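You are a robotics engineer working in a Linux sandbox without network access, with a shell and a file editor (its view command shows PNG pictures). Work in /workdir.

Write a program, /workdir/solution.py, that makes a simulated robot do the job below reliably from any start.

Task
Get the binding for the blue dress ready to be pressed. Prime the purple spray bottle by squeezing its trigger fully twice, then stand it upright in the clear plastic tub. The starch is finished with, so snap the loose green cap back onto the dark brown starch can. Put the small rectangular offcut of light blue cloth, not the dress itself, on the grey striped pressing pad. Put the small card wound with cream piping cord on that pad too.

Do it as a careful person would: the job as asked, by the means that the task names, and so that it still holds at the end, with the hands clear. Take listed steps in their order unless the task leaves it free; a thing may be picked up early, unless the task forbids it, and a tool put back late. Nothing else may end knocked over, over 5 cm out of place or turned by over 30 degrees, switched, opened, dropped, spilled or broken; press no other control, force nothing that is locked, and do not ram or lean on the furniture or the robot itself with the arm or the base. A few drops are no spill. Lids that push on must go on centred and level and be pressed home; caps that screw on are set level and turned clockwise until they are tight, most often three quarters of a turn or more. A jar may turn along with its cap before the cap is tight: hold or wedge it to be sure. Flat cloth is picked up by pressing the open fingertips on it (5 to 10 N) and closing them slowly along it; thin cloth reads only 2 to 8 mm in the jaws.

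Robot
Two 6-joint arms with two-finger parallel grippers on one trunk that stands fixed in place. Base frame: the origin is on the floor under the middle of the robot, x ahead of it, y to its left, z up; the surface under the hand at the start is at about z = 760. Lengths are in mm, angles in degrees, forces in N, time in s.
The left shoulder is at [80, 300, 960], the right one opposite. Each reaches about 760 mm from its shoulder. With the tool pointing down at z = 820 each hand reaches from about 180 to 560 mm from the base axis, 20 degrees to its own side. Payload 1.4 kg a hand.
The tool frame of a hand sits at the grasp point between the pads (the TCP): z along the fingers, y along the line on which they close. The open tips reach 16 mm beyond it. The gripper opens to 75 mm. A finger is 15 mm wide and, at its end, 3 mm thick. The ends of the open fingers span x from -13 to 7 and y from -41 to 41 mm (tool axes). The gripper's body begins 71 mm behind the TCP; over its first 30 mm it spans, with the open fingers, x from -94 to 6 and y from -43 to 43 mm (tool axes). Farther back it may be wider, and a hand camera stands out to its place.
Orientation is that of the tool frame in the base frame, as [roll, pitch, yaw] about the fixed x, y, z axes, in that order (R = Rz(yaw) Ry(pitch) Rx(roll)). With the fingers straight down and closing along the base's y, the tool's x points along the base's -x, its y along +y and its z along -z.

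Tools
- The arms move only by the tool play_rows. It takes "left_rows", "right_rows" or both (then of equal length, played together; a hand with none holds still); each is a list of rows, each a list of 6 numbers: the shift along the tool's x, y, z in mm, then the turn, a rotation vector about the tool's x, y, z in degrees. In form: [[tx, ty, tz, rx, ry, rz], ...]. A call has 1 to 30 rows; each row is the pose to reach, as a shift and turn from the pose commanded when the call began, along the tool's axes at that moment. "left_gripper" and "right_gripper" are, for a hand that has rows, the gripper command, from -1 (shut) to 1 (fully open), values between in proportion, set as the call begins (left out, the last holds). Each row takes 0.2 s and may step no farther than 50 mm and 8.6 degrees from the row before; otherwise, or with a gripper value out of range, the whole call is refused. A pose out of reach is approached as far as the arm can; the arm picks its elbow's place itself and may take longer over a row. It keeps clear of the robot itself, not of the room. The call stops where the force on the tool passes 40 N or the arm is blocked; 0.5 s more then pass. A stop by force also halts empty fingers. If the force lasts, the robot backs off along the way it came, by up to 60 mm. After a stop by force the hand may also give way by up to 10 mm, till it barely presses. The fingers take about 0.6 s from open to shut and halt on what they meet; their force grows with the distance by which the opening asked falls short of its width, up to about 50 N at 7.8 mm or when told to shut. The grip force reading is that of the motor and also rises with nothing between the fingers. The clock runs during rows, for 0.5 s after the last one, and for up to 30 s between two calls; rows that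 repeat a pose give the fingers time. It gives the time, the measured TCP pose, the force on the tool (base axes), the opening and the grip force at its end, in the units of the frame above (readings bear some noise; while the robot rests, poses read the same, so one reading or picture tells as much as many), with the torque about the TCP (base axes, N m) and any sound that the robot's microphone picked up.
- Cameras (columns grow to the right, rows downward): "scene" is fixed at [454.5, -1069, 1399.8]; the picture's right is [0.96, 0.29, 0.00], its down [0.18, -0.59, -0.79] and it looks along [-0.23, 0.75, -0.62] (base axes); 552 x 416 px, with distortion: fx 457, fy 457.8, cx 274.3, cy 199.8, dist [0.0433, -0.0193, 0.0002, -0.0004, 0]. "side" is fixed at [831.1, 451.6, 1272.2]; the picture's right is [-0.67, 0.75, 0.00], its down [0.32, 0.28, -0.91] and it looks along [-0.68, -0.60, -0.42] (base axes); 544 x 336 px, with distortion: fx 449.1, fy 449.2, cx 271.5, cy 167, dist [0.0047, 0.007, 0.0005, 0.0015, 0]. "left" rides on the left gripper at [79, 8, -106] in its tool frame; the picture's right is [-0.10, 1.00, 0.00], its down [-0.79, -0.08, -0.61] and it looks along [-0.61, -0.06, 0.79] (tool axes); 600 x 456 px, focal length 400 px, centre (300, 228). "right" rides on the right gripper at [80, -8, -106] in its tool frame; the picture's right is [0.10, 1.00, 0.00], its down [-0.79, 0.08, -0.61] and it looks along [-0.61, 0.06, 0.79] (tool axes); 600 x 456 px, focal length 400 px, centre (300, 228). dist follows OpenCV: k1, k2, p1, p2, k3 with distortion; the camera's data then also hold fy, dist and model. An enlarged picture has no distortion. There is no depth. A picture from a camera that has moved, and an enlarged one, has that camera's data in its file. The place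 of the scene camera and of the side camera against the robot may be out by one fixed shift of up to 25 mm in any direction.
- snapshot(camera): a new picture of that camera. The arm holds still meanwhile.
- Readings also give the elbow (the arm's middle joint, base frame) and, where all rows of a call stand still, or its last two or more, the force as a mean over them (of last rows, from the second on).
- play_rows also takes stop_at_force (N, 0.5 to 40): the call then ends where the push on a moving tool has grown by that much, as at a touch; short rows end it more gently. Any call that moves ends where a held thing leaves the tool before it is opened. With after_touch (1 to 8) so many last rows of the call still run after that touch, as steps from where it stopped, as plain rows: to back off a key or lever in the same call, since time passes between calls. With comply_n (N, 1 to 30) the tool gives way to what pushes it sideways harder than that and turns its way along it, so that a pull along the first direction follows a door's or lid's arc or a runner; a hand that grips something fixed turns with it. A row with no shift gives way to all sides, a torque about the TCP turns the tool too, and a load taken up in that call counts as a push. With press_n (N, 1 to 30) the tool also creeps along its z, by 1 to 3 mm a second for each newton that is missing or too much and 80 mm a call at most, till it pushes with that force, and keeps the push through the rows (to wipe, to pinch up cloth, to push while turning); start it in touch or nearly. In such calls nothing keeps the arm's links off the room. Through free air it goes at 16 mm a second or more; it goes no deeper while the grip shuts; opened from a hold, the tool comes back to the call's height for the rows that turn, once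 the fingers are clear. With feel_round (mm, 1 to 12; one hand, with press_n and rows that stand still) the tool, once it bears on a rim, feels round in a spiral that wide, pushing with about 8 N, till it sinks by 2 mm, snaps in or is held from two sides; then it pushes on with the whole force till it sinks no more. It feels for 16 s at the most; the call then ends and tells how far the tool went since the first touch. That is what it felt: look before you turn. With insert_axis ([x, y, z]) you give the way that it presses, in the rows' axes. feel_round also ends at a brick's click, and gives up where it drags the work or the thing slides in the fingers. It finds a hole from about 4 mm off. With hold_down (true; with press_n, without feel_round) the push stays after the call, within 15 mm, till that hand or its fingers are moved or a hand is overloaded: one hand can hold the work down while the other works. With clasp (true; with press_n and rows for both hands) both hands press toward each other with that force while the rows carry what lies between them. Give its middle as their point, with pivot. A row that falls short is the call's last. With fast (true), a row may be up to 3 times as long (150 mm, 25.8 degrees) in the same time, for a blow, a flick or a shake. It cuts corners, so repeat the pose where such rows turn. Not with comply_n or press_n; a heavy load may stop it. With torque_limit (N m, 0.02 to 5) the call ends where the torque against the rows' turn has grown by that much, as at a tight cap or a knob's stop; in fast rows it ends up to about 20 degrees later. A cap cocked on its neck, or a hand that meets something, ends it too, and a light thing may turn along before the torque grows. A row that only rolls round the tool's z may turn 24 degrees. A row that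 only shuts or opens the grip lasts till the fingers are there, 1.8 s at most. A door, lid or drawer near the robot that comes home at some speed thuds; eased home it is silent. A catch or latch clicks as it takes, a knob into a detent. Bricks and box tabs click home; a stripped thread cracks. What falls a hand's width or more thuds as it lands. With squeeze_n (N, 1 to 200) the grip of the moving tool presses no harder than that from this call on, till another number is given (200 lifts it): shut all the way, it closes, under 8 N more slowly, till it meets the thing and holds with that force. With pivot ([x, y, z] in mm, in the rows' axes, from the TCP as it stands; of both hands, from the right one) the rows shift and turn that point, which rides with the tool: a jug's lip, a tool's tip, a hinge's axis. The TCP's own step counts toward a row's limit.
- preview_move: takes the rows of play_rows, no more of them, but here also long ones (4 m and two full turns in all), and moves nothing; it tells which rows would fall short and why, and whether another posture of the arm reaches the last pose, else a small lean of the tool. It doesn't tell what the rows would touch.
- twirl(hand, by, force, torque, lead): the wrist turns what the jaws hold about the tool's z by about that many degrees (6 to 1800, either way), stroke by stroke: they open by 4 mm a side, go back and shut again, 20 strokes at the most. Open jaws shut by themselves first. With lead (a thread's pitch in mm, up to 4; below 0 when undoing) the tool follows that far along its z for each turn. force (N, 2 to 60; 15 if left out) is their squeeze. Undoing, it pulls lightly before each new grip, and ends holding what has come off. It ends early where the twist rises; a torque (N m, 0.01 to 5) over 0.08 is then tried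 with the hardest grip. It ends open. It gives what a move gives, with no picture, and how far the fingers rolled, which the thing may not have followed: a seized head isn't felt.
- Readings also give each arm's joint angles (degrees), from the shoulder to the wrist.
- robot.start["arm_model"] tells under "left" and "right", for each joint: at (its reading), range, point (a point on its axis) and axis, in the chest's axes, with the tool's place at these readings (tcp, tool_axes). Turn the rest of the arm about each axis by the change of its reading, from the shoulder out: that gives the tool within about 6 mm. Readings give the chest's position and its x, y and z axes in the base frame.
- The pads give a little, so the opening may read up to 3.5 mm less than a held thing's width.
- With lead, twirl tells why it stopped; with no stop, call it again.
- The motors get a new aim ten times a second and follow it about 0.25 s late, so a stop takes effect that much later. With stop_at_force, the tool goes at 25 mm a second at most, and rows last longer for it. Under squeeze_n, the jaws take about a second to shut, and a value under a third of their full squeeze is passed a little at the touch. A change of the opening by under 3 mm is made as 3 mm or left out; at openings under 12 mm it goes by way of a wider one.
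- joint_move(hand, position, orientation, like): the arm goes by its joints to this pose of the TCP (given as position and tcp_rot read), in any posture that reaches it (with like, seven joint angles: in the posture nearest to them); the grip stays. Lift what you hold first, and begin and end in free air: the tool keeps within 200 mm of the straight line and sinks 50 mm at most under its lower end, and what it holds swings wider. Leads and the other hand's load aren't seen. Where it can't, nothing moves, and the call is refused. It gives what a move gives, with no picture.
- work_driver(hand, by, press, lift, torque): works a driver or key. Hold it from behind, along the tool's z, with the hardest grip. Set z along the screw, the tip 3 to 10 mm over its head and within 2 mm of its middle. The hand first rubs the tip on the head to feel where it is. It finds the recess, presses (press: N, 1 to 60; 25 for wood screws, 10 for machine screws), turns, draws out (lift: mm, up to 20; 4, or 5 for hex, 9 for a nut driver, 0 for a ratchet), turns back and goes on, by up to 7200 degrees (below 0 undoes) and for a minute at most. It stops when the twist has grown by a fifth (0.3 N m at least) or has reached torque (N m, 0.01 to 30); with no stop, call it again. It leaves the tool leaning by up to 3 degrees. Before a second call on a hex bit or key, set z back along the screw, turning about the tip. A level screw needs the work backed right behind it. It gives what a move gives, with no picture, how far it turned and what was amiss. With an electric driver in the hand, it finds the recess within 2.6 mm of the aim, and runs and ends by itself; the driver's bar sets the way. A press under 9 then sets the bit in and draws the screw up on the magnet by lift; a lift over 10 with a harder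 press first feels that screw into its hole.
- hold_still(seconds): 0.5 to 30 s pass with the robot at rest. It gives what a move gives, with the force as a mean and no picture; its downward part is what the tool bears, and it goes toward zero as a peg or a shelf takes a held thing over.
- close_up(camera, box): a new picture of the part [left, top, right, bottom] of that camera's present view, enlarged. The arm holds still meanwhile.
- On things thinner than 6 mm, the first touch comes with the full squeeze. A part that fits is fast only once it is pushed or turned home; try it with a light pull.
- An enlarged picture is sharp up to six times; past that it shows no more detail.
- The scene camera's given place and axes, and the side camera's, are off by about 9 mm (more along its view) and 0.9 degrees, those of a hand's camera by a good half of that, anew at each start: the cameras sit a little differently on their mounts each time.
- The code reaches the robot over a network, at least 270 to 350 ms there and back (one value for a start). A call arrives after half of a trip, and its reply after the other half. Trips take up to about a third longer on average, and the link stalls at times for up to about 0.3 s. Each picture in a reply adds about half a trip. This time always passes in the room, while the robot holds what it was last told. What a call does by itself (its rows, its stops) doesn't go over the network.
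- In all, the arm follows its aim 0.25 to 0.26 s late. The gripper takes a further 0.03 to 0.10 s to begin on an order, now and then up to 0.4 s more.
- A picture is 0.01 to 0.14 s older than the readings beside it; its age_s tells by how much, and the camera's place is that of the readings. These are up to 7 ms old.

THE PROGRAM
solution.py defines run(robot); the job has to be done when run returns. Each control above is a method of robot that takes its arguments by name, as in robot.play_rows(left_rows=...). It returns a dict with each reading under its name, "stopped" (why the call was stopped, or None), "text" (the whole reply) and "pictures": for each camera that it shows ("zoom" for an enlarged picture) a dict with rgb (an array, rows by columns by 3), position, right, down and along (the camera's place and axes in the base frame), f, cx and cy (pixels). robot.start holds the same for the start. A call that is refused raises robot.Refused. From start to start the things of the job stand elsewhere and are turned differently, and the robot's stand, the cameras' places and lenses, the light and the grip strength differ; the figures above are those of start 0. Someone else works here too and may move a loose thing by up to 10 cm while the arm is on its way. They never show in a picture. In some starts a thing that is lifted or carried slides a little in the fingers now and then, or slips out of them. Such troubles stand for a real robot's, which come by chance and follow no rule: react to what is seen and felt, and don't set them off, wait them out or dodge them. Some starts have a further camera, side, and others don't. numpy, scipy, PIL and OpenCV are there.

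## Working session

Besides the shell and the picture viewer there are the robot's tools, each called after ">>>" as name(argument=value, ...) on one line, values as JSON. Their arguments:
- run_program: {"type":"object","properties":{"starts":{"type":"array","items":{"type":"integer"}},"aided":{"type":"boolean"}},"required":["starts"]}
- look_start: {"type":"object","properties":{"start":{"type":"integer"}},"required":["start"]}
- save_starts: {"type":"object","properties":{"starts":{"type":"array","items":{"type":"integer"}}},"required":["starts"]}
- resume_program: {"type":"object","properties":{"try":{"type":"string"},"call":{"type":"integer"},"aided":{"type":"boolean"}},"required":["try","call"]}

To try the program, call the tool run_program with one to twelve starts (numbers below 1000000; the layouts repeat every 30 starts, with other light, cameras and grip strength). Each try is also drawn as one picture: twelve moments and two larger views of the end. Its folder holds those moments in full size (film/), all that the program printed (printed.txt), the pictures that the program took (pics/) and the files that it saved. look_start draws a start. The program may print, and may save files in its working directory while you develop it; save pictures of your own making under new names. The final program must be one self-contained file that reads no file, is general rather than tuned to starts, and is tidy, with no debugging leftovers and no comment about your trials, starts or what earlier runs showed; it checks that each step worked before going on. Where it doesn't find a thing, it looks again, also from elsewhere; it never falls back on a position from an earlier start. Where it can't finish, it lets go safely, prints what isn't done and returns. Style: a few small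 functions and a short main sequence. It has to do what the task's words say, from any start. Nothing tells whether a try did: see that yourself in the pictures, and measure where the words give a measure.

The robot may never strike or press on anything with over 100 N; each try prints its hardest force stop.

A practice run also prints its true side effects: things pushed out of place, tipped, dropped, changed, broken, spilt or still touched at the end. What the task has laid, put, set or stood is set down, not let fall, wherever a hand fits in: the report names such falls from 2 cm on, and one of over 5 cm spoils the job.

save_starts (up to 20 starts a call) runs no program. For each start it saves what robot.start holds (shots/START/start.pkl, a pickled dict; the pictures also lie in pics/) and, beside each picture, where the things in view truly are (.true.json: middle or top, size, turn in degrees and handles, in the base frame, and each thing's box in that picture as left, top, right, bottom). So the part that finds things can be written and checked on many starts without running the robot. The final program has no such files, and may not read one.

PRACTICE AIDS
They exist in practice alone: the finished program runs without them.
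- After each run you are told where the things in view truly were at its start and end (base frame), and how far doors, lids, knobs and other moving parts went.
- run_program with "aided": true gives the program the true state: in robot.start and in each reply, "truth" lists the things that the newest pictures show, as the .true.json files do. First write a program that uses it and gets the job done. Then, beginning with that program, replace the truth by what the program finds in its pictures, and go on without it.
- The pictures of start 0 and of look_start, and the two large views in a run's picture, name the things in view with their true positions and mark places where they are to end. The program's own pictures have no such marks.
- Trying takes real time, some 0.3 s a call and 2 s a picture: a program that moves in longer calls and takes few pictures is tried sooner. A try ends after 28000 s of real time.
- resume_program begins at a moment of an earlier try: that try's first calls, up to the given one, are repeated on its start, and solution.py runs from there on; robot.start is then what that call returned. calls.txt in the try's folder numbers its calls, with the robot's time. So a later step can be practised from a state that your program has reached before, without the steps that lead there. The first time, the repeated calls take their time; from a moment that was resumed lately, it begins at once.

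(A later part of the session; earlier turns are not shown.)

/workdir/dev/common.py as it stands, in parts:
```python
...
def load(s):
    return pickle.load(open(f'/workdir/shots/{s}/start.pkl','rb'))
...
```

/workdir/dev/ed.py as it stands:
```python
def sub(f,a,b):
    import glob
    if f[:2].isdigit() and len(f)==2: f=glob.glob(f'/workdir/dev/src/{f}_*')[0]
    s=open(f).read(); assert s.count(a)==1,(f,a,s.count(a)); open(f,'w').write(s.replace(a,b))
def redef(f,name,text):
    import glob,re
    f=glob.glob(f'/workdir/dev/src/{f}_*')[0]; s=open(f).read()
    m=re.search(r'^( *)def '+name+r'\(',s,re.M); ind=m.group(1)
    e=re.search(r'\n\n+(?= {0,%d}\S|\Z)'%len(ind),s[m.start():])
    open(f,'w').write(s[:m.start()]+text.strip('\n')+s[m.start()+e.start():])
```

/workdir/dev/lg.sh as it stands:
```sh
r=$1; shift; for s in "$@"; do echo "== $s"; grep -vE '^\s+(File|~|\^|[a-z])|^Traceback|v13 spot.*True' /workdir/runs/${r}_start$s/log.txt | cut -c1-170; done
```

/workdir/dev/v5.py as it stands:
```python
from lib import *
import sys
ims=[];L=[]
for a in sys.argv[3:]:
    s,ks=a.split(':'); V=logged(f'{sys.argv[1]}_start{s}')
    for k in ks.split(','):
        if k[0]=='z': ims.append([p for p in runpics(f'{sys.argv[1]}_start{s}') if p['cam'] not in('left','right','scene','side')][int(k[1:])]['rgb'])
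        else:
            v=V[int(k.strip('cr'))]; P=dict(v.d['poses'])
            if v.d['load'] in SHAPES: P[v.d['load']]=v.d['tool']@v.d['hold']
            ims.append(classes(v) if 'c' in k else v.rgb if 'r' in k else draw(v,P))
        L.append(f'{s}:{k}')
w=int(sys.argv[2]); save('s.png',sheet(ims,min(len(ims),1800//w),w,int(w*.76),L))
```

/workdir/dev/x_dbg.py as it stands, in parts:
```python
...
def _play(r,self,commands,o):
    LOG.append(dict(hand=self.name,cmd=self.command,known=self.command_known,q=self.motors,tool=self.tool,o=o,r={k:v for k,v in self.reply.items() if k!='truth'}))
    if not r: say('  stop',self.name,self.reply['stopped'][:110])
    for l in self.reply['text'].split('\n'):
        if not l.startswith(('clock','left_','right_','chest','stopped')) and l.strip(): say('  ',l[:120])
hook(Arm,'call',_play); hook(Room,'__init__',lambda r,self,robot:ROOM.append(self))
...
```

```bash
cd /workdir/dev; bash lg.sh 013 0 7 15 | grep -v 'spot.*False'; bash lg.sh 013 2 | grep -v 'spot.*False'| head -60
```

```text
== 0
0 ## prime_bottle
3    left joints allow a turn about the tool's z of: [110.0, -110.0]
9    right joints allow a turn about the tool's z of: [170.0, -70.0]
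11    right joints allow a turn about the tool's z of: [170.0, -70.0]
11 v0 glance right bottle True [ 373.  -250.6  756.8] y21 l0.5 (218, 285)
13    right joints allow a turn about the tool's z of: [170.0, -70.0]
16    right joints allow a turn about the tool's z of: [180.0, -60.0]
16 v1 glance right bottle True [ 372.  -251.7  757.3] y21 l0.6 (216, 273)
17    right joints allow a turn about the tool's z of: [180.0, -60.0]
20    right joints allow a turn about the tool's z of: [180.0, -60.0]
20    heard: click
20   grip 51.8 28.3
21    right joints allow a turn about the tool's z of: [180.0, -60.0]
21 v2 glance right bottle True [ 367.3 -252.4  757.5] y20 l0.6 (215, 274)
23    right joints allow a turn about the tool's z of: [180.0, -60.0]
25    right joints allow a turn about the tool's z of: [180.0, -60.0]
25    heard: click
25   grip 52.1 29.2
26    right joints allow a turn about the tool's z of: [180.0, -60.0]
26 v3 glance right bottle True [ 363.4 -253.5  757.1] y18 l0.7 (213, 266)
28    right joints allow a turn about the tool's z of: [180.0, -60.0]
29    right joints allow a turn about the tool's z of: [180.0, -60.0]
30    right joints allow a turn about the tool's z of: [180.0, -60.0]
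31    right joints allow a turn about the tool's z of: [180.0, -60.0]
32    right joints allow a turn about the tool's z of: [180.0, -60.0]
34    right joints allow a turn about the tool's z of: [160.0, -70.0]
34 ## stow_bottle
40    right joints allow a turn about the tool's z of: [160.0, -70.0]
43    right joints allow a turn about the tool's z of: [180.0, -60.0]
46    right joints allow a turn about the tool's z of: [60.0, -10.0]
46 v5 spot tub 2 True [ 441.  -135.   758.1] y134 l0.0
46 plan bottle right tilt 40 [  8. -18.  42. -69.  -7.  -8.] [ 441.  -135.   762.1] y-31 l0.0
52    right joints allow a turn about the tool's z of: [140.0, -110.0]
54    right joints allow a turn about the tool's z of: [140.0, -110.0]
54 v6 glance right bottle True [ 366.7 -250.1  758.1] y18 l0.7 (108, 169)
56    right joints allow a turn about the tool's z of: [130.0, -110.0]
59    right joints allow a turn about the tool's z of: [130.0, -110.0]
59 v7 glance right bottle True [ 371.3 -246.5  757.1] y17 l1.9 (133, 236)
60    right joints allow a turn about the tool's z of: [130.0, -110.0]
63    right joints allow a turn about the tool's z of: [130.0, -110.0]
63   grip 23.9 38.5
68    right joints allow a turn about the tool's z of: [60.0, -180.0]
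68 v8 hold bottle 23.9 [123.1  -0.7 140.3] [ 429.9 -135.5  818.6] y-30 l2.3 (127, 200)
68 v9 glance right tub False [ 441.  -135.   758.1] y134 l0.0 (0, 0)
75    left joints allow a turn about the tool's z of: [110.0, -110.0]
78    right joints allow a turn about the tool's z of: [100.0, -100.0]
82    left joints allow a turn about the tool's z of: [70.0, -20.0]
85    left joints allow a turn about the tool's z of: [210.0, -30.0]
85 v11 spot tub 2 True [ 440.2 -138.1  757. ] y133 l0.1
93    right joints allow a turn about the tool's z of: [60.0, -10.0]
94    right hand out of reach, approached as far as the arm can: row 2 (row 2: the arm would meet the other arm; short by 3.0 
94    right joints allow a turn about the tool's z of: [50.0, 0.0]
95    right joints allow a turn about the tool's z of: [50.0, 0.0]
96    right hand out of reach, approached as far as the arm can: row 1 (row 1: the arm would meet the other arm; short by 28.0
96    right joints allow a turn about the tool's z of: [50.0, 0.0]
97    right hand out of reach, approached as far as the arm can: row 1 (row 1: the arm would meet the other arm; short by 28.0
97    right joints allow a turn about the tool's z of: [50.0, 0.0]
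98    right hand out of reach, approached as far as the arm can: row 1 (row 1: the arm would meet the other arm; short by 23.0
98    right joints allow a turn about the tool's z of: [50.0, 0.0]
99    right hand out of reach, approached as far as the arm can: row 1 (row 1: the arm would meet the other arm; short by 20.0
99    right joints allow a turn about the tool's z of: [50.0, 0.0]
100    right hand out of reach, approached as far as the arm can: row 1 (row 1: the arm would meet the other arm; short by 16.0
100    right joints allow a turn about the tool's z of: [50.0, 0.0]
102    right joints allow a turn about the tool's z of: [60.0, -20.0]
102    the right forearm leant on something, up to 4 N
103    right hand out of reach, approached as far as the arm can: row 4 (row 4: joint 4 at its end (1 is at the shoulder); shor
103    right joints allow a turn about the tool's z of: [100.0, -150.0]
103 v11 hold bottle 23.9 [123.1  -0.7 140.3] [ 336.6 -270.1  955.9] y-15 l14.1 
104    right hand out of reach, approached as far as the arm can: row 1 (row 1: joint 4 at its end (1 is at the shoulder); shor
104    right joints allow a turn about the tool's z of: [100.0, -150.0]
104 TROUBLE in set_down the bottle came down on something else
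105    right hand out of reach, approached as far as the arm can: row 1 (row 1: joint 4 at its end (1 is at the shoulder); shor
105    right joints allow a turn about the tool's z of: [100.0, -150.0]
107    right joints allow a turn about the tool's z of: [100.0, -150.0]
107    heard: thud
107 ## cap_can
107 TROUBLE in plan_move no hand can move the cap from where it is
107 ## lay_offcut
114    right joints allow a turn about the tool's z of: [190.0, -50.0]
120    right joints allow a turn about the tool's z of: [190.0, -50.0]
122    right joints allow a turn about the tool's z of: [160.0, -80.0]
129    right joints allow a turn about the tool's z of: [30.0, -210.0]
132    right joints allow a turn about the tool's z of: [20.0, -50.0]
132 v15 spot offcut 4 True [ 336.6 -505.3  760. ] 18272
132 pinch right [ 304.3 -503.6  776.1] y140 l175.0 [ 108.1 -602.2  799. ] y140 l175.0 [-39.4  28.4  25.8 -64.7   0.9   0.2]
137    left joints allow a turn about the tool's z of: [100.0, -100.0]
142    right joints allow a turn about the tool's z of: [120.0, -120.0]
144    right joints allow a turn about the tool's z of: [120.0, -120.0]
144 offcut in place 815 0.9839797639123102
147    right joints allow a turn about the tool's z of: [120.0, -120.0]
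148    right joints allow a turn about the tool's z of: [130.0, -110.0]
148 [-13.4 -23.   13.6] [-1.7  2.2  0.9]
152    right joints allow a turn about the tool's z of: [130.0, -110.0]
153    right joints allow a turn about the tool's z of: [130.0, -110.0]
154    right joints allow a turn about the tool's z of: [130.0, -110.0]
156    right joints allow a turn about the tool's z of: [130.0, -110.0]
156 0.0
162    right joints allow a turn about the tool's z of: [170.0, -80.0]
164    right joints allow a turn about the tool's z of: [170.0, -80.0]
164 0.0
166    right joints allow a turn about the tool's z of: [170.0, -80.0]
168    right joints allow a turn about the tool's z of: [170.0, -70.0]
168 ## lay_card
173    right joints allow a turn about the tool's z of: [170.0, -70.0]
177    right joints allow a turn about the tool's z of: [190.0, -50.0]
180    right joints allow a turn about the tool's z of: [160.0, -80.0]
186    right joints allow a turn about the tool's z of: [40.0, -210.0]
190    right joints allow a turn about the tool's z of: [20.0, -50.0]
190 v21 spot offcut 4 True [ 336.7 -505.2  760. ] 18352
190 plan card right tilt 20 [-33.  30.  32. -47.  -1.   7.] [ 100.3 -507.4  783. ] y127 l0.0
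196    right joints allow a turn about the tool's z of: [120.0, -130.0]
197    right joints allow a turn about the tool's z of: [120.0, -130.0]
197 v22 glance right card True [ 232.  -400.9  753.6] y127 l0.3 (90, 102)
200    right joints allow a turn about the tool's z of: [120.0, -130.0]
203    right joints allow a turn about the tool's z of: [90.0, -130.0]
203 v23 glance right card True [ 224.6 -404.5  755. ] y133 l1.4 (80, 102)
205    right joints allow a turn about the tool's z of: [90.0, -120.0]
206    right joints allow a turn about the tool's z of: [90.0, -120.0]
207    right joints allow a turn about the tool's z of: [90.0, -130.0]
208    right joints allow a turn about the tool's z of: [80.0, -130.0]
209    right joints allow a turn about the tool's z of: [90.0, -130.0]
210    right joints allow a turn about the tool's z of: [90.0, -130.0]
211    right joints allow a turn about the tool's z of: [90.0, -130.0]
214    right joints allow a turn about the tool's z of: [100.0, -130.0]
214   grip 59.8 13.3
218    right joints allow a turn about the tool's z of: [150.0, -90.0]
218 v24 hold card 59.8 [-1.4 -6.6 20.1] [  85.5 -524.2  813.4] y134 l24.5 (51, 76)
224    right joints allow a turn about the tool's z of: [170.0, -80.0]
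225    right joints allow a turn about the tool's z of: [170.0, -80.0]
226    right joints allow a turn about the tool's z of: [170.0, -80.0]
227    right joints allow a turn about the tool's z of: [170.0, -80.0]
228    right joints allow a turn about the tool's z of: [170.0, -80.0]
230    right joints allow a turn about the tool's z of: [170.0, -80.0]
230 v24 hold card 59.8 [-1.4 -6.6 20.1] [  96.4 -523.7  790.1] y128 l0.4 
232    right joints allow a turn about the tool's z of: [170.0, -70.0]
233    right joints allow a turn about the tool's z of: [170.0, -70.0]
235    right joints allow a turn about the tool's z of: [170.0, -70.0]
239    right joints allow a turn about the tool's z of: [70.0, -80.0]
239 end; cpu 11
== 7
0 ## prime_bottle
4    right joints allow a turn about the tool's z of: [110.0, -110.0]
9    left joints allow a turn about the tool's z of: [220.0, -20.0]
11    left joints allow a turn about the tool's z of: [220.0, -20.0]
11 v0 glance left bottle True [444.6 131.3 757.5] y-169 l0.2 (239, 277)
13    left joints allow a turn about the tool's z of: [220.0, -20.0]
16    left joints allow a turn about the tool's z of: [230.0, -10.0]
16 v1 glance left bottle True [444.2 130.  757.1] y-170 l0.6 (213, 251)
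18    left joints allow a turn about the tool's z of: [230.0, -10.0]
19    left joints allow a turn about the tool's z of: [230.0, -10.0]
20    left joints allow a turn about the tool's z of: [230.0, -10.0]
22    left joints allow a turn about the tool's z of: [230.0, -10.0]
22    heard: click
22   grip 51.9 27.0
24    left joints allow a turn about the tool's z of: [230.0, -10.0]
24 v2 glance left bottle True [452.5 132.  757.5] y-169 l1.0 (208, 261)
26    left joints allow a turn about the tool's z of: [230.0, -10.0]
26    left joints allow a turn about the tool's z of: [230.0, -10.0]
29    left joints allow a turn about the tool's z of: [230.0, -10.0]
29    heard: click
29   grip 52.1 27.7
30    left joints allow a turn about the tool's z of: [230.0, -10.0]
30 v3 glance left bottle True [458.2 134.  757.5] y-168 l0.7 (208, 262)
32    left joints allow a turn about the tool's z of: [230.0, 0.0]
33    left joints allow a turn about the tool's z of: [230.0, 0.0]
34    left joints allow a turn about the tool's z of: [230.0, 0.0]
37    left joints allow a turn about the tool's z of: [220.0, -20.0]
37 ## stow_bottle
43    left joints allow a turn about the tool's z of: [220.0, -20.0]
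45    left joints allow a turn about the tool's z of: [230.0, -10.0]
49    left joints allow a turn about the tool's z of: [200.0, -40.0]
49 v5 spot tub 2 True [405.8 229.8 759.6] y0 l0.0
49 plan bottle left tilt 30 [-27.  20.  -1. -46. -18. -32.] [405.8 229.9 763.6] y-180 l0.0
53    left joints allow a turn about the tool's z of: [160.0, -80.0]
55    left joints allow a turn about the tool's z of: [160.0, -80.0]
55 v6 glance left bottle True [457.8 133.3 760.3] y-168 l0.6 (144, 181)
57    left joints allow a turn about the tool's z of: [160.0, -80.0]
60    left joints allow a turn about the tool's z of: [150.0, -80.0]
60 v7 glance left bottle True [458.3 134.7 759.3] y-167 l0.5 (165, 239)
62    left joints allow a turn about the tool's z of: [150.0, -80.0]
63    left joints allow a turn about the tool's z of: [150.0, -80.0]
64    left joints allow a turn about the tool's z of: [150.0, -80.0]
65    left joints allow a turn about the tool's z of: [150.0, -80.0]
66    left joints allow a turn about the tool's z of: [150.0, -80.0]
69    left joints allow a turn about the tool's z of: [150.0, -80.0]
69   grip 23.9 34.8
73    left joints allow a turn about the tool's z of: [130.0, -110.0]
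73 v8 hold bottle 23.9 [ 91.1  -0.7 159.4] [402.8 228.1 825.4] y179 l0.7 (107, 146)
73 v9 glance left tub False [405.8 229.8 759.6] y0 l0.0 (0, 0)
80    right joints allow a turn about the tool's z of: [110.0, -110.0]
84    right joints allow a turn about the tool's z of: [30.0, -20.0]
87    left joints allow a turn about the tool's z of: [110.0, -110.0]
94    right joints allow a turn about the tool's z of: [20.0, -20.0]
96    right joints allow a turn about the tool's z of: [20.0, -10.0]
96 v11 spot tub 2 True [406.5 227.1 759.1] y0 l0.1
102    left hand out of reach, approached as far as the arm can: row 23 (row 23: the arm would meet the other arm; short by 5.0
102    left joints allow a turn about the tool's z of: [0.0, -100.0]
103    left hand out of reach, approached as far as the arm can: row 1 (row 1: the arm would meet the other arm; short by 5.0 m
103    left joints allow a turn about the tool's z of: [0.0, -100.0]
104    left joints allow a turn about the tool's z of: [0.0, -100.0]
105    left hand out of reach, approached as far as the arm can: row 1 (row 1: the arm would meet the other arm; short by 25.0 
105    left joints allow a turn about the tool's z of: [0.0, -100.0]
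106    left hand out of reach, approached as far as the arm can: row 1 (row 1: the arm would meet the other arm; short by 23.0 
106    left joints allow a turn about the tool's z of: [0.0, -100.0]
107    left hand out of reach, approached as far as the arm can: row 1 (row 1: the arm would meet the other arm; short by 25.0 
107    left joints allow a turn about the tool's z of: [0.0, -100.0]
108    left hand out of reach, approached as far as the arm can: row 1 (row 1: the arm would meet the other arm; short by 47.0 
108    left joints allow a turn about the tool's z of: [0.0, -100.0]
109    left hand out of reach, approached as far as the arm can: row 1 (row 1: the arm would meet the other arm; short by 48.0 
109    left joints allow a turn about the tool's z of: [0.0, -100.0]
110    left hand out of reach, approached as far as the arm can: row 1 (row 1: the arm would meet the other arm; short by 45.0 
110    left joints allow a turn about the tool's z of: [0.0, -100.0]
112    left hand out of reach, approached as far as the arm can: row 4 (row 4: joint 4 at its end (1 is at the shoulder); short
112    left joints allow a turn about the tool's z of: [60.0, -80.0]
112 v11 hold bottle 23.9 [ 91.1  -0.7 159.4] [208.2 292.5 929.8] y-178 l6.5 
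113    left hand out of reach, approached as far as the arm can: row 1 (row 1: joint 4 at its end (1 is at the shoulder); short
< truncated lines 218-352 >
25    left joints allow a turn about the tool's z of: [210.0, -30.0]
27    left joints allow a turn about the tool's z of: [210.0, -30.0]
27    heard: click
27   grip 51.0 27.4
29    left joints allow a turn about the tool's z of: [210.0, -30.0]
29 v3 glance left bottle True [443.  173.9 755. ] y-176 l0.6 (218, 283)
31    left joints allow a turn about the tool's z of: [210.0, -30.0]
32    left joints allow a turn about the tool's z of: [210.0, -30.0]
35    left joints allow a turn about the tool's z of: [190.0, -40.0]
35 ## stow_bottle
40    left joints allow a turn about the tool's z of: [190.0, -40.0]
43    left joints allow a turn about the tool's z of: [230.0, -10.0]
47    left joints allow a turn about the tool's z of: [190.0, -50.0]
47 v5 spot tub 2 True [413.4 274.  757.3] y179 l0.0
47 plan bottle left tilt 30 [-21.  13.   9. -48. -13. -20.] [413.4 274.  761.3] y179 l0.0
52    left joints allow a turn about the tool's z of: [140.0, -100.0]
53    left joints allow a turn about the tool's z of: [140.0, -100.0]
53 v6 glance left bottle True [445.3 175.3 757.9] y-176 l0.6 (141, 179)
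56    left joints allow a turn about the tool's z of: [140.0, -100.0]
59    left joints allow a turn about the tool's z of: [140.0, -100.0]
59 v7 glance left bottle True [444.1 175.5 756.9] y-176 l0.9 (174, 237)
60    left joints allow a turn about the tool's z of: [140.0, -100.0]
63    left joints allow a turn about the tool's z of: [140.0, -100.0]
63   grip 23.9 35.0
67    left joints allow a turn about the tool's z of: [120.0, -120.0]
67 v8 hold bottle 23.9 [ 88.8   1.4 162.3] [412.4 275.7 821.3] y179 l0.5 (110, 142)
67 v9 glance left tub False [413.4 274.  757.3] y179 l0.0 (0, 0)
74    right joints allow a turn about the tool's z of: [110.0, -110.0]
79    right joints allow a turn about the tool's z of: [20.0, -20.0]
82    left joints allow a turn about the tool's z of: [110.0, -110.0]
89    right joints allow a turn about the tool's z of: [20.0, -20.0]
91    right joints allow a turn about the tool's z of: [20.0, -10.0]
91 v11 spot tub 2 True [413.6 274.2 756.9] y180 l0.0
98    left joints allow a turn about the tool's z of: [50.0, -60.0]
100    left joints allow a turn about the tool's z of: [40.0, -60.0]
101    left joints allow a turn about the tool's z of: [40.0, -60.0]
105    left joints allow a turn about the tool's z of: [30.0, -120.0]
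105 v11 hold bottle 23.9 [ 88.8   1.4 162.3] [412.6 274.1 760.8] y180 l0.2 
106    left joints allow a turn about the tool's z of: [30.0, -120.0]
108    left joints allow a turn about the tool's z of: [30.0, -120.0]
110    left joints allow a turn about the tool's z of: [60.0, -90.0]
110 ## cap_can
110 plan cap left tilt 10 [-28.  28.  27. -53. -11. -86.] [391.8  35.  864.1] y-100 l0.0
117    right joints allow a turn about the tool's z of: [100.0, -100.0]
121    left joints allow a turn about the tool's z of: [220.0, -20.0]
122    left joints allow a turn about the tool's z of: [220.0, -20.0]
122 v12 glance left cap True [342.2 140.3 756. ] y0 l0.5 (73, 73)
125    left joints allow a turn about the tool's z of: [220.0, -30.0]
128    left joints allow a turn about the tool's z of: [210.0, -30.0]
128 v13 glance left cap True [340.6 140.9 756.3] y0 l0.2 (102, 102)
130    left joints allow a turn about the tool's z of: [210.0, -30.0]
130    left joints allow a turn about the tool's z of: [210.0, -30.0]
133    left joints allow a turn about the tool's z of: [210.0, -30.0]
133   grip 41.2 15.6
142    left joints allow a turn about the tool's z of: [140.0, -100.0]
146    left joints allow a turn about the tool's z of: [120.0, -120.0]
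146 v14 hold cap 40.9 [-5.5 -2.3 40.5] [397.4  29.4 892.1] y-100 l14.8 (22, 29)
146 v15 glance left can True [391.7  38.6 755.8] y0 l1.5 (73, 138)
150    left joints allow a turn about the tool's z of: [120.0, -120.0]
150 v16 hold cap 40.9 [-7.9 -3.4 46.5] [398.2  34.8 897.1] y-100 l2.6 (31, 39)
150 v16 glance left can True [389.4  37.1 757.4] y0 l1.0 (76, 131)
152    left joints allow a turn about the tool's z of: [120.0, -120.0]
153    left joints allow a turn about the tool's z of: [120.0, -120.0]
155    left joints allow a turn about the tool's z of: [120.0, -120.0]
155 v17 hold cap 40.9 [-7.9 -3.4 46.5] [391.9  36.3 877.8] y-100 l1.0 (6, 24)
155 v17 glance left can True [389.1  36.5 758.6] y-0 l1.0 (60, 127)
157    left joints allow a turn about the tool's z of: [120.0, -120.0]
158    left joints allow a turn about the tool's z of: [120.0, -120.0]
159    left joints allow a turn about the tool's z of: [120.0, -120.0]
160    left joints allow a turn about the tool's z of: [120.0, -120.0]
161    left joints allow a turn about the tool's z of: [120.0, -120.0]
162    left joints allow a turn about the tool's z of: [120.0, -120.0]
164    left joints allow a turn about the tool's z of: [120.0, -120.0]
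166    left joints allow a turn about the tool's z of: [120.0, -120.0]
166 5 [ 0.3  0.9  2.2  0.2 -0.2 -0. ] [ 0.7 -0.2  3.9] 40.9
168    left joints allow a turn about the tool's z of: [120.0, -120.0]
168 10 [-1.6 -2.2 -4.4 -0.8  0.4  0. ] [ 0.  -0.5  7. ] 40.5
170    left joints allow a turn about the tool's z of: [120.0, -120.0]
170    heard: click
170 15 [-27.1 -49.2 -49.3 -11.3   5.7   0.2] [-1.2  1.6 -0.7] 40.3
172    left joints allow a turn about the tool's z of: [120.0, -120.0]
172 20 [-46.1 -85.3 -85.2 -18.9   9.4   0.4] [ 1.3 -1.2  1.4] 40.3
173    left joints allow a turn about the tool's z of: [120.0, -120.0]
173 25 [ -56.  -107.8 -121.2  -23.4   10.9    0.4] [-3.6  2.2  1.5] 40.3
175    left joints allow a turn about the tool's z of: [120.0, -120.0]
175 30 [ -52.  -100.1 -136.4  -21.7    9.9    0.3] [ 1.6 -0.1 18.5] 40.3
175 v18 hold cap 40.3 [-3.8 -0.3 18.1] [297.5 109.3 754.8] y-100 l4.1 (38, 42)
175 v18 glance left can True [393.   32.8 759. ] y0 l0.1 (18, 24)
177    left joints allow a turn about the tool's z of: [120.0, -120.0]
178    left joints allow a turn about the tool's z of: [120.0, -120.0]
181    left joints allow a turn about the tool's z of: [120.0, -120.0]
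181 ## lay_offcut
184    left joints allow a turn about the tool's z of: [100.0, -100.0]
190    right joints allow a turn about the tool's z of: [30.0, -10.0]
193    right joints allow a turn about the tool's z of: [220.0, -20.0]
196    right joints allow a turn about the tool's z of: [230.0, -10.0]
199    right joints allow a turn about the tool's z of: [20.0, -10.0]
205    left joints allow a turn about the tool's z of: [100.0, -100.0]
210    left joints allow a turn about the tool's z of: [30.0, -10.0]
213    right joints allow a turn about the tool's z of: [210.0, -20.0]
216    right joints allow a turn about the tool's z of: [30.0, 0.0]
220    right joints allow a turn about the tool's z of: [230.0, -10.0]
220 v26 spot offcut 8 True [608.6 -58.  760. ] 16752
220 pinch right [563.8 -76.  777. ] y179 l155.0 [ 503.8 -297.7  797.6] y179 l155.0 [ 24.8  62.2 -34.5 -49.1   9.3  24. ]
227    left joints allow a turn about the tool's z of: [100.0, -100.0]
233    right joints allow a turn about the tool's z of: [90.0, -140.0]
235    right joints allow a turn about the tool's z of: [90.0, -140.0]
235 offcut in place 806 0.9057851239669421
238    right joints allow a turn about the tool's z of: [90.0, -140.0]
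240    right joints allow a turn about the tool's z of: [90.0, -140.0]
240 [-7.9 -2.9 -7.6] [5.6 2.3 4.7]
243    right joints allow a turn about the tool's z of: [90.0, -140.0]
243   grip 2.1 9.0
245    right joints allow a turn about the tool's z of: [90.0, -140.0]
245   grip 1.7 35.6
246    right joints allow a turn about the tool's z of: [90.0, -140.0]
249    right joints allow a turn about the tool's z of: [90.0, -140.0]
249 1.7
256    right joints allow a turn about the tool's z of: [120.0, -120.0]
257    right joints allow a turn about the tool's z of: [120.0, -120.0]
257 1.7
259    right joints allow a turn about the tool's z of: [120.0, -120.0]
262    right joints allow a turn about the tool's z of: [120.0, -120.0]
262 ## lay_card
266    right joints allow a turn about the tool's z of: [120.0, -120.0]
272    right joints allow a turn about the tool's z of: [30.0, -10.0]
275    right joints allow a turn about the tool's z of: [220.0, -20.0]
278    right joints allow a turn about the tool's z of: [230.0, -10.0]
281    right joints allow a turn about the tool's z of: [20.0, -10.0]
287    left joints allow a turn about the tool's z of: [30.0, -10.0]
290    right joints allow a turn about the tool's z of: [210.0, -20.0]
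290 v34 spot offcut 6 True [ 545.8 -251.5  781. ] 9744
290 plan card right tilt 20 [ 30.  60. -32. -42. -14. -38.] [ 404.7 -226.9  780.6] y70 l0.0
295    left joints allow a turn about the tool's z of: [100.0, -100.0]
298    right joints allow a turn about the tool's z of: [160.0, -80.0]
300    right joints allow a turn about the tool's z of: [160.0, -80.0]
300 v35 glance right card False [476.3 -40.1 758.7] y73 l0.1 (13, 117)
306    right joints allow a turn about the tool's z of: [160.0, -80.0]
310    right joints allow a turn about the tool's z of: [40.0, -20.0]
313    right joints allow a turn about the tool's z of: [230.0, 0.0]
313 v37 spot card 2 True [498.1  34.4 758.1] y69 l0.0
313 plan card left tilt 30 [-16.  70. -40. -25.  29. -83.] [ 404.5 -189.4  780.6] y69 l0.0
320    right joints allow a turn about the tool's z of: [100.0, -100.0]
324    left joints allow a turn about the tool's z of: [20.0, -30.0]
327    left joints allow a turn about the tool's z of: [20.0, -30.0]
327 v38 glance left card True [499.7  33.5 750.7] y69 l1.1 (90, 105)
329    left joints allow a turn about the tool's z of: [20.0, -30.0]
332    left joints allow a turn about the tool's z of: [30.0, -30.0]
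332 v39 glance left card True [499.1  33.5 748.6] y69 l0.4 (81, 100)
334    left joints allow a turn about the tool's z of: [40.0, -30.0]
335    left joints allow a turn about the tool's z of: [40.0, -30.0]
336    left joints allow a turn about the tool's z of: [40.0, -30.0]
337    left joints allow a turn about the tool's z of: [40.0, -30.0]
338    left joints allow a turn about the tool's z of: [40.0, -30.0]
340    left joints allow a turn about the tool's z of: [40.0, -30.0]
341    left joints allow a turn about the tool's z of: [40.0, -30.0]
343    left joints allow a turn about the tool's z of: [40.0, -30.0]
343   grip 59.4 14.9
349    left joints allow a turn about the tool's z of: [10.0, 0.0]
349 v40 hold card 59.4 [ 1.2 -2.  39.3] [ 404.5 -199.8  791.8] y66 l27.3 (54, 84)
349 TROUBLE in set_down the arm does not reach that far
351    left joints allow a turn about the tool's z of: [10.0, 0.0]
352    left joints allow a turn about the tool's z of: [10.0, 0.0]
355    left joints allow a turn about the tool's z of: [10.0, 0.0]
359    left joints allow a turn about the tool's z of: [100.0, -100.0]
359 end; cpu 16
== 2
0 ## prime_bottle
0 plan bottle right tilt 60 [ 31.  28.   5. -90. -22. -11.] [486.1  91.9 760. ] y180 l0.0
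4    left joints allow a turn about the tool's z of: [110.0, -110.0]
9    right joints allow a turn about the tool's z of: [130.0, -100.0]
10    right joints allow a turn about the tool's z of: [130.0, -100.0]
10 v0 glance right bottle True [498.9  33.6 755.8] y-123 l0.7 (75, 159)
13    right joints allow a turn about the tool's z of: [130.0, -100.0]
16    right joints allow a turn about the tool's z of: [130.0, -100.0]
16 v1 glance right bottle False [498.6  36.1 754.4] y-126 l0.6 (90, 210)
19    right joints allow a turn about the tool's z of: [130.0, -100.0]
24    left joints allow a turn about the tool's z of: [110.0, -110.0]
28    right joints allow a turn about the tool's z of: [100.0, -100.0]
34    left joints allow a turn about the tool's z of: [10.0, -30.0]
36    left joints allow a turn about the tool's z of: [30.0, -70.0]
36 v3 spot bottle 2 True [499.9  33.9 758.5] y-124 l0.1
36 plan bottle right tilt 60 [ 31.  28.   5. -90. -22. -11.] [486.1  91.9 760. ] y180 l0.0
44    left joints allow a turn about the tool's z of: [110.0, -100.0]
47    right joints allow a turn about the tool's z of: [130.0, -100.0]
48    right joints allow a turn about the tool's z of: [130.0, -100.0]
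48 v4 glance right bottle False [498.4  23.7 760.4] y-123 l3.0 (60, 170)
53    right joints allow a turn about the tool's z of: [100.0, -100.0]
58    left joints allow a turn about the tool's z of: [10.0, -30.0]
61    left joints allow a turn about the tool's z of: [30.0, -70.0]
61 v6 spot bottle 2 True [499.7  34.5 759. ] y-124 l0.1
61 plan bottle right tilt 60 [ 31.  28.   4. -90. -22. -11.] [486.1  91.9 760. ] y180 l0.0
69    left joints allow a turn about the tool's z of: [100.0, -100.0]
72    right joints allow a turn about the tool's z of: [130.0, -100.0]
74    right joints allow a turn about the tool's z of: [130.0, -100.0]
74 v7 glance right bottle True [498.   33.6 756.4] y-124 l0.9 (81, 160)
76    right joints allow a turn about the tool's z of: [130.0, -100.0]
79    right joints allow a turn about the tool's z of: [130.0, -100.0]
79 v8 glance right bottle False [497.2  33.5 754.5] y-125 l0.9 (87, 208)
82    right joints allow a turn about the tool's z of: [130.0, -100.0]
86    right joints allow a turn about the tool's z of: [100.0, -90.0]
91    left joints allow a turn about the tool's z of: [10.0, -30.0]
94    left joints allow a turn about the tool's z of: [30.0, -70.0]
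94 v10 spot bottle 2 True [499.7  33.4 758.8] y-124 l0.2
94 plan bottle right tilt 60 [ 31.  28.   5. -90. -22. -11.] [486.1  91.9 760. ] y180 l0.0
101    left joints allow a turn about the tool's z of: [110.0, -100.0]
105    right joints allow a turn about the tool's z of: [130.0, -100.0]
106    right joints allow a turn about the tool's z of: [130.0, -100.0]
106 v11 glance right bottle True [498.1  33.1 756.5] y-124 l1.0 (75, 168)
108    right joints allow a turn about the tool's z of: [130.0, -100.0]
111    right joints allow a turn about the tool's z of: [130.0, -100.0]
111 v12 glance right bottle False [496.7  33.2 755.1] y-126 l0.9 (90, 214)
114    right joints allow a turn about the tool's z of: [130.0, -100.0]
118    right joints allow a turn about the tool's z of: [100.0, -100.0]
123    left joints allow a turn about the tool's z of: [10.0, -30.0]
126    left joints allow a turn about the tool's z of: [30.0, -70.0]
126 v14 spot bottle 2 True [499.7  33.4 758.5] y-124 l0.2
126 TROUBLE in reach_for the hand did not get round the bottle
126 ## stow_bottle
131    left joints allow a turn about the tool's z of: [50.0, -180.0]
134    left joints allow a turn about the tool's z of: [40.0, -200.0]
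134 v16 spot tub 2 True [454.6 227.7 756.9] y-0 l0.0
134 plan bottle right tilt 70 [  30.   26.   16. -110.  -25.   -8.] [454.6 227.7 760.9] y-150 l0.0
139    left joints allow a turn about the tool's z of: [100.0, -100.0]
143    right joints allow a turn about the tool's z of: [130.0, -110.0]
144    right joints allow a turn about the tool's z of: [130.0, -110.0]
```

```bash
cd /workdir/dev; python - <<'E'
from ed import *
sub('x_dbg.py',"and l.strip():","and l.strip() and 'joints allow' not in l:")
E
sed -i "s/v13 spot.\*True/v13 spot.*True|joints allow/" lg.sh; for s in 2 7; do bash lg.sh 013 $s | sed -n '/## cap_can/,/## lay_off/p'; done; python v5.py 013 450 15:13,14,16,17,18,40 0:23,24 2:0,1 15:z0,z1
```

```text
232 ## cap_can
232 plan cap right tilt 25 [ 62.  59. -22. -41.  24. -97.] [392.4   0.7 864.3] y0 l0.0
249 v29 glance right cap True [383.3  89.8 750.7] y-0 l0.1 (57, 58)
254 v30 glance right cap True [383.2  89.8 754.3] y0 l0.4 (73, 74)
264   grip 41.4 15.9
269 v31 hold cap 41.3 [-13.8  -0.   20.3] [390.1   3.  906.7] y0 l2.6 (18, 18)
269 v32 glance right can True [383.6   2.1 760.1] y0 l0.2 (17, 36)
272 v33 hold cap 41.3 [-12.7  -0.7  20.7] [384.7   1.8 907.4] y-0 l2.8 (25, 26)
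272 v33 glance right can True [377.1  -2.2 760.2] y0 l0.1 (17, 36)
284 v34 hold cap 41.3 [-13.5  -1.7  20.7] [377.6  -0.5 880.1] y-0 l2.9 (20, 20)
284 v34 glance right can False [366.2  -7.6 759.4] y0 l0.0 (9, 28)
291 ## lay_offcut
117 ## cap_can
117 plan cap right tilt 10 [ 62.  54. -18. -35.   9. -96.] [376.9   8.  864.1] y0 l0.0
123 v12 glance right cap True [337.9  88.4 755.8] y-0 l0.6 (66, 66)
128 v13 glance right cap True [337.4  87.6 756.3] y0 l0.5 (82, 82)
136   grip 41.6 15.4
141 v14 hold cap 41.4 [-9.4  0.5 24.1] [374.6  11.1 903.8] y0 l2.9 (21, 21)
141 v15 glance right can True [378.1   8.7 757. ] y-0 l0.6 (52, 115)
144 v16 hold cap 41.4 [-9.2  0.1 23.9] [379.2   7.7 902.5] y0 l1.8 (21, 21)
144 v16 glance right can True [378.1   7.5 763.5] y0 l1.0 (38, 100)
153 v17 hold cap 43.7 [-9.2  0.3 22.3] [379.5   6.5 883.3] y0 l0.9 (21, 21)
153 v17 glance right can True [377.8   7.7 758.1] y0 l0.6 (31, 91)
163 5 [-0.2 -0.1  2.2  0.1  0.1 -0. ] [1.3 1.1 5.9] 43.7
165 10 [-2.5 -1.3  0.5 -0.2  0.8 -0. ] [ 0.5 -0.9  8.6] 43.7
166    heard: snap
166 15 [-3.4 -2.5 -1.  -0.6  1.1 -0. ] [ 0.9  0.3 14.3] 43.7
168 20 [-4.  -3.3 -1.9 -0.7  1.2  0. ] [ 0.9  1.1 18.2] 43.7
169 25 [ -6.7  -5.  -10.8  -1.4   2.2   0.4] [ 0.4 -1.1 21.1] 43.7
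171 30 [ -8.9  -5.8 -20.3  -1.9   3.1   0.6] [ 0.8  0.3 26. ] 43.7
171 v18 hold cap 43.7 [-6.5  1.1 12.2] [370.5   0.8 853.2] y1 l4.2 (24, 24)
171 v18 glance right can True [370.5   0.2 757.5] y-0 l2.2 (40, 107)
176 ## lay_offcut
```

View /workdir/view/s.png

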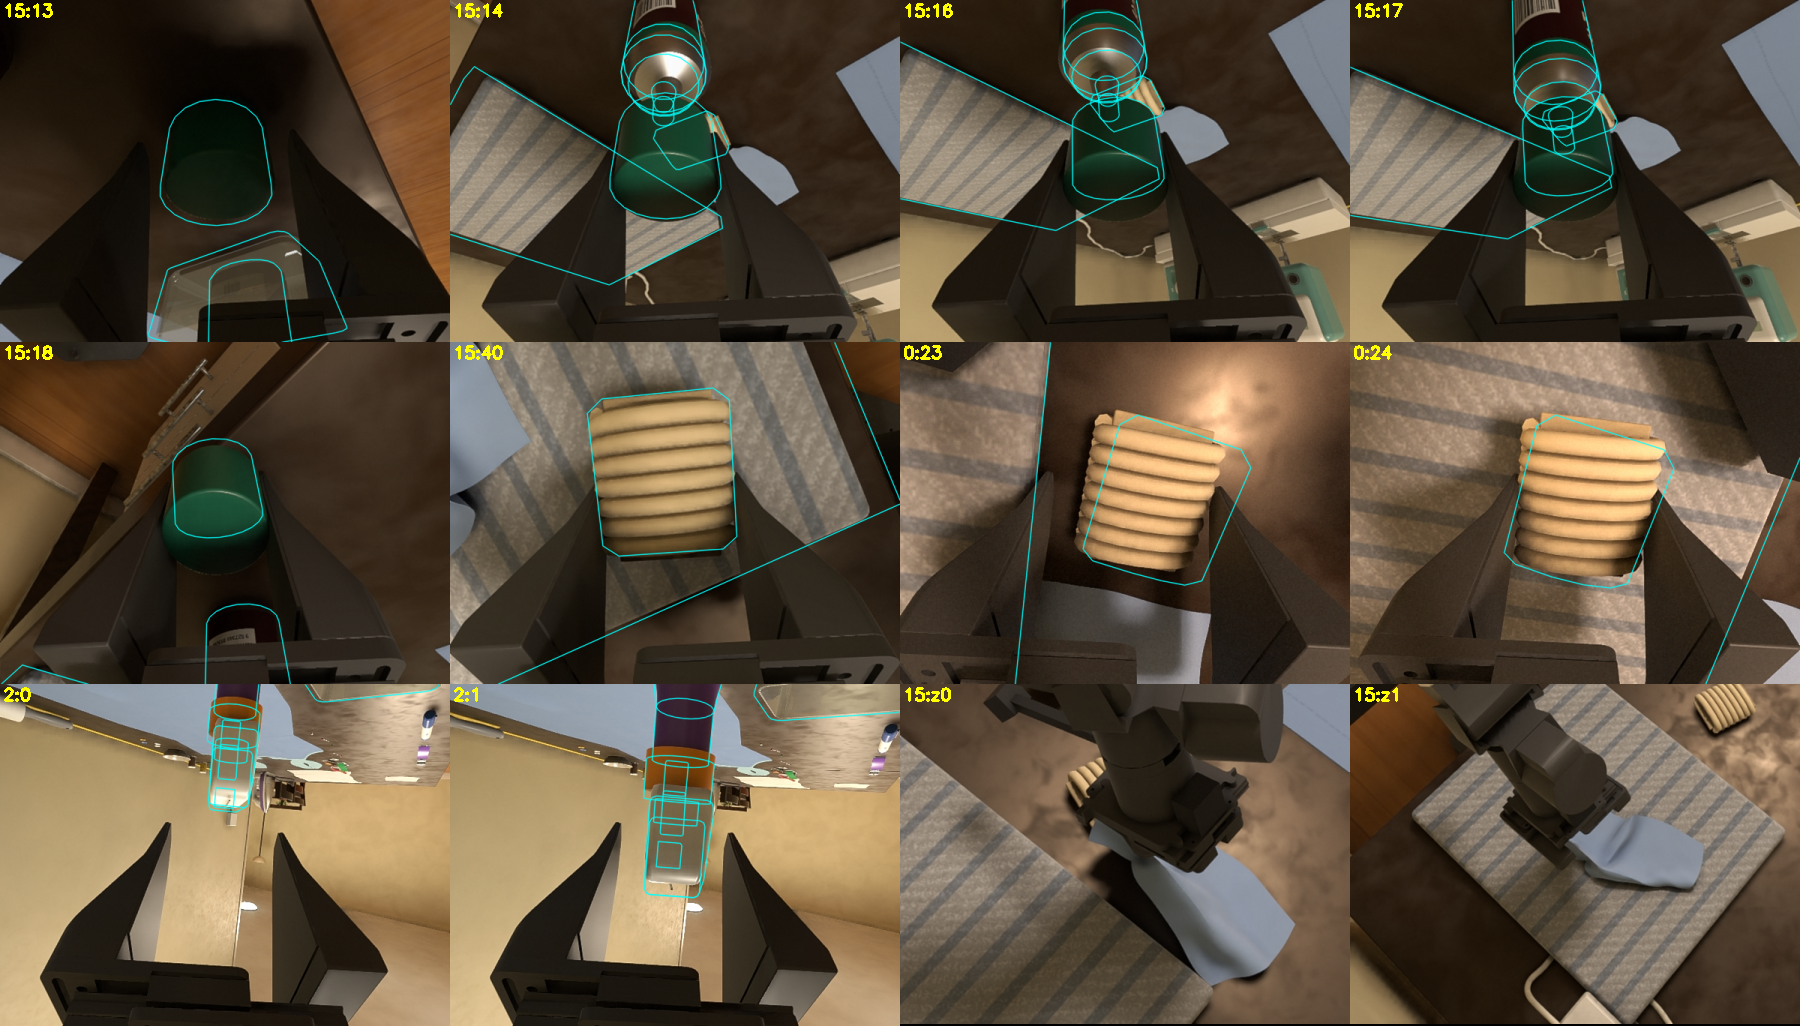

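```bash
cd /workdir/dev; python v5.py 013 450 2:z2,33,34,34c 7:z2,16,17,17c 2:z1 7:z1 15:14c,34; python - <<'E'
from lib import *
for n in range(0,12):
    s=load(n); print(n,[ (c,np.round(s['pictures'][c]['position']).tolist(),round(s['pictures'][c]['f'])) for c in ('scene','side') if c in s['pictures']])
E
```

```text
0 [('scene', [454.0, -1069.0, 1400.0], 457), ('side', [831.0, 452.0, 1272.0], 449)]
1 [('scene', [617.0, -242.0, 1771.0], 364), ('side', [19.0, 772.0, 1065.0], 449)]
2 [('scene', [928.0, -225.0, 1659.0], 411), ('side', [1007.0, 510.0, 1248.0], 449)]
3 [('scene', [681.0, 610.0, 1368.0], 569), ('side', [226.0, 1090.0, 1349.0], 449)]
4 [('scene', [754.0, 490.0, 1650.0], 558), ('side', [1015.0, 1092.0, 1182.0], 449)]
5 [('scene', [271.0, 316.0, 1849.0], 569), ('side', [1040.0, 622.0, 1228.0], 435)]
6 [('scene', [685.0, 610.0, 1356.0], 542), ('side', [-108.0, 971.0, 1187.0], 449)]
7 [('scene', [563.0, -275.0, 1836.0], 367), ('side', [1056.0, 639.0, 1206.0], 435)]
8 [('scene', [795.0, 471.0, 1650.0], 568), ('side', [1002.0, 688.0, 1129.0], 449)]
9 [('scene', [424.0, -276.0, 1800.0], 404), ('side', [920.0, 617.0, 1284.0], 449)]
10 [('scene', [606.0, -276.0, 1825.0], 367), ('side', [985.0, 697.0, 1258.0], 449)]
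11 [('scene', [1086.0, 268.0, 1445.0], 490), ('side', [-125.0, 1078.0, 1143.0], 449)]
```

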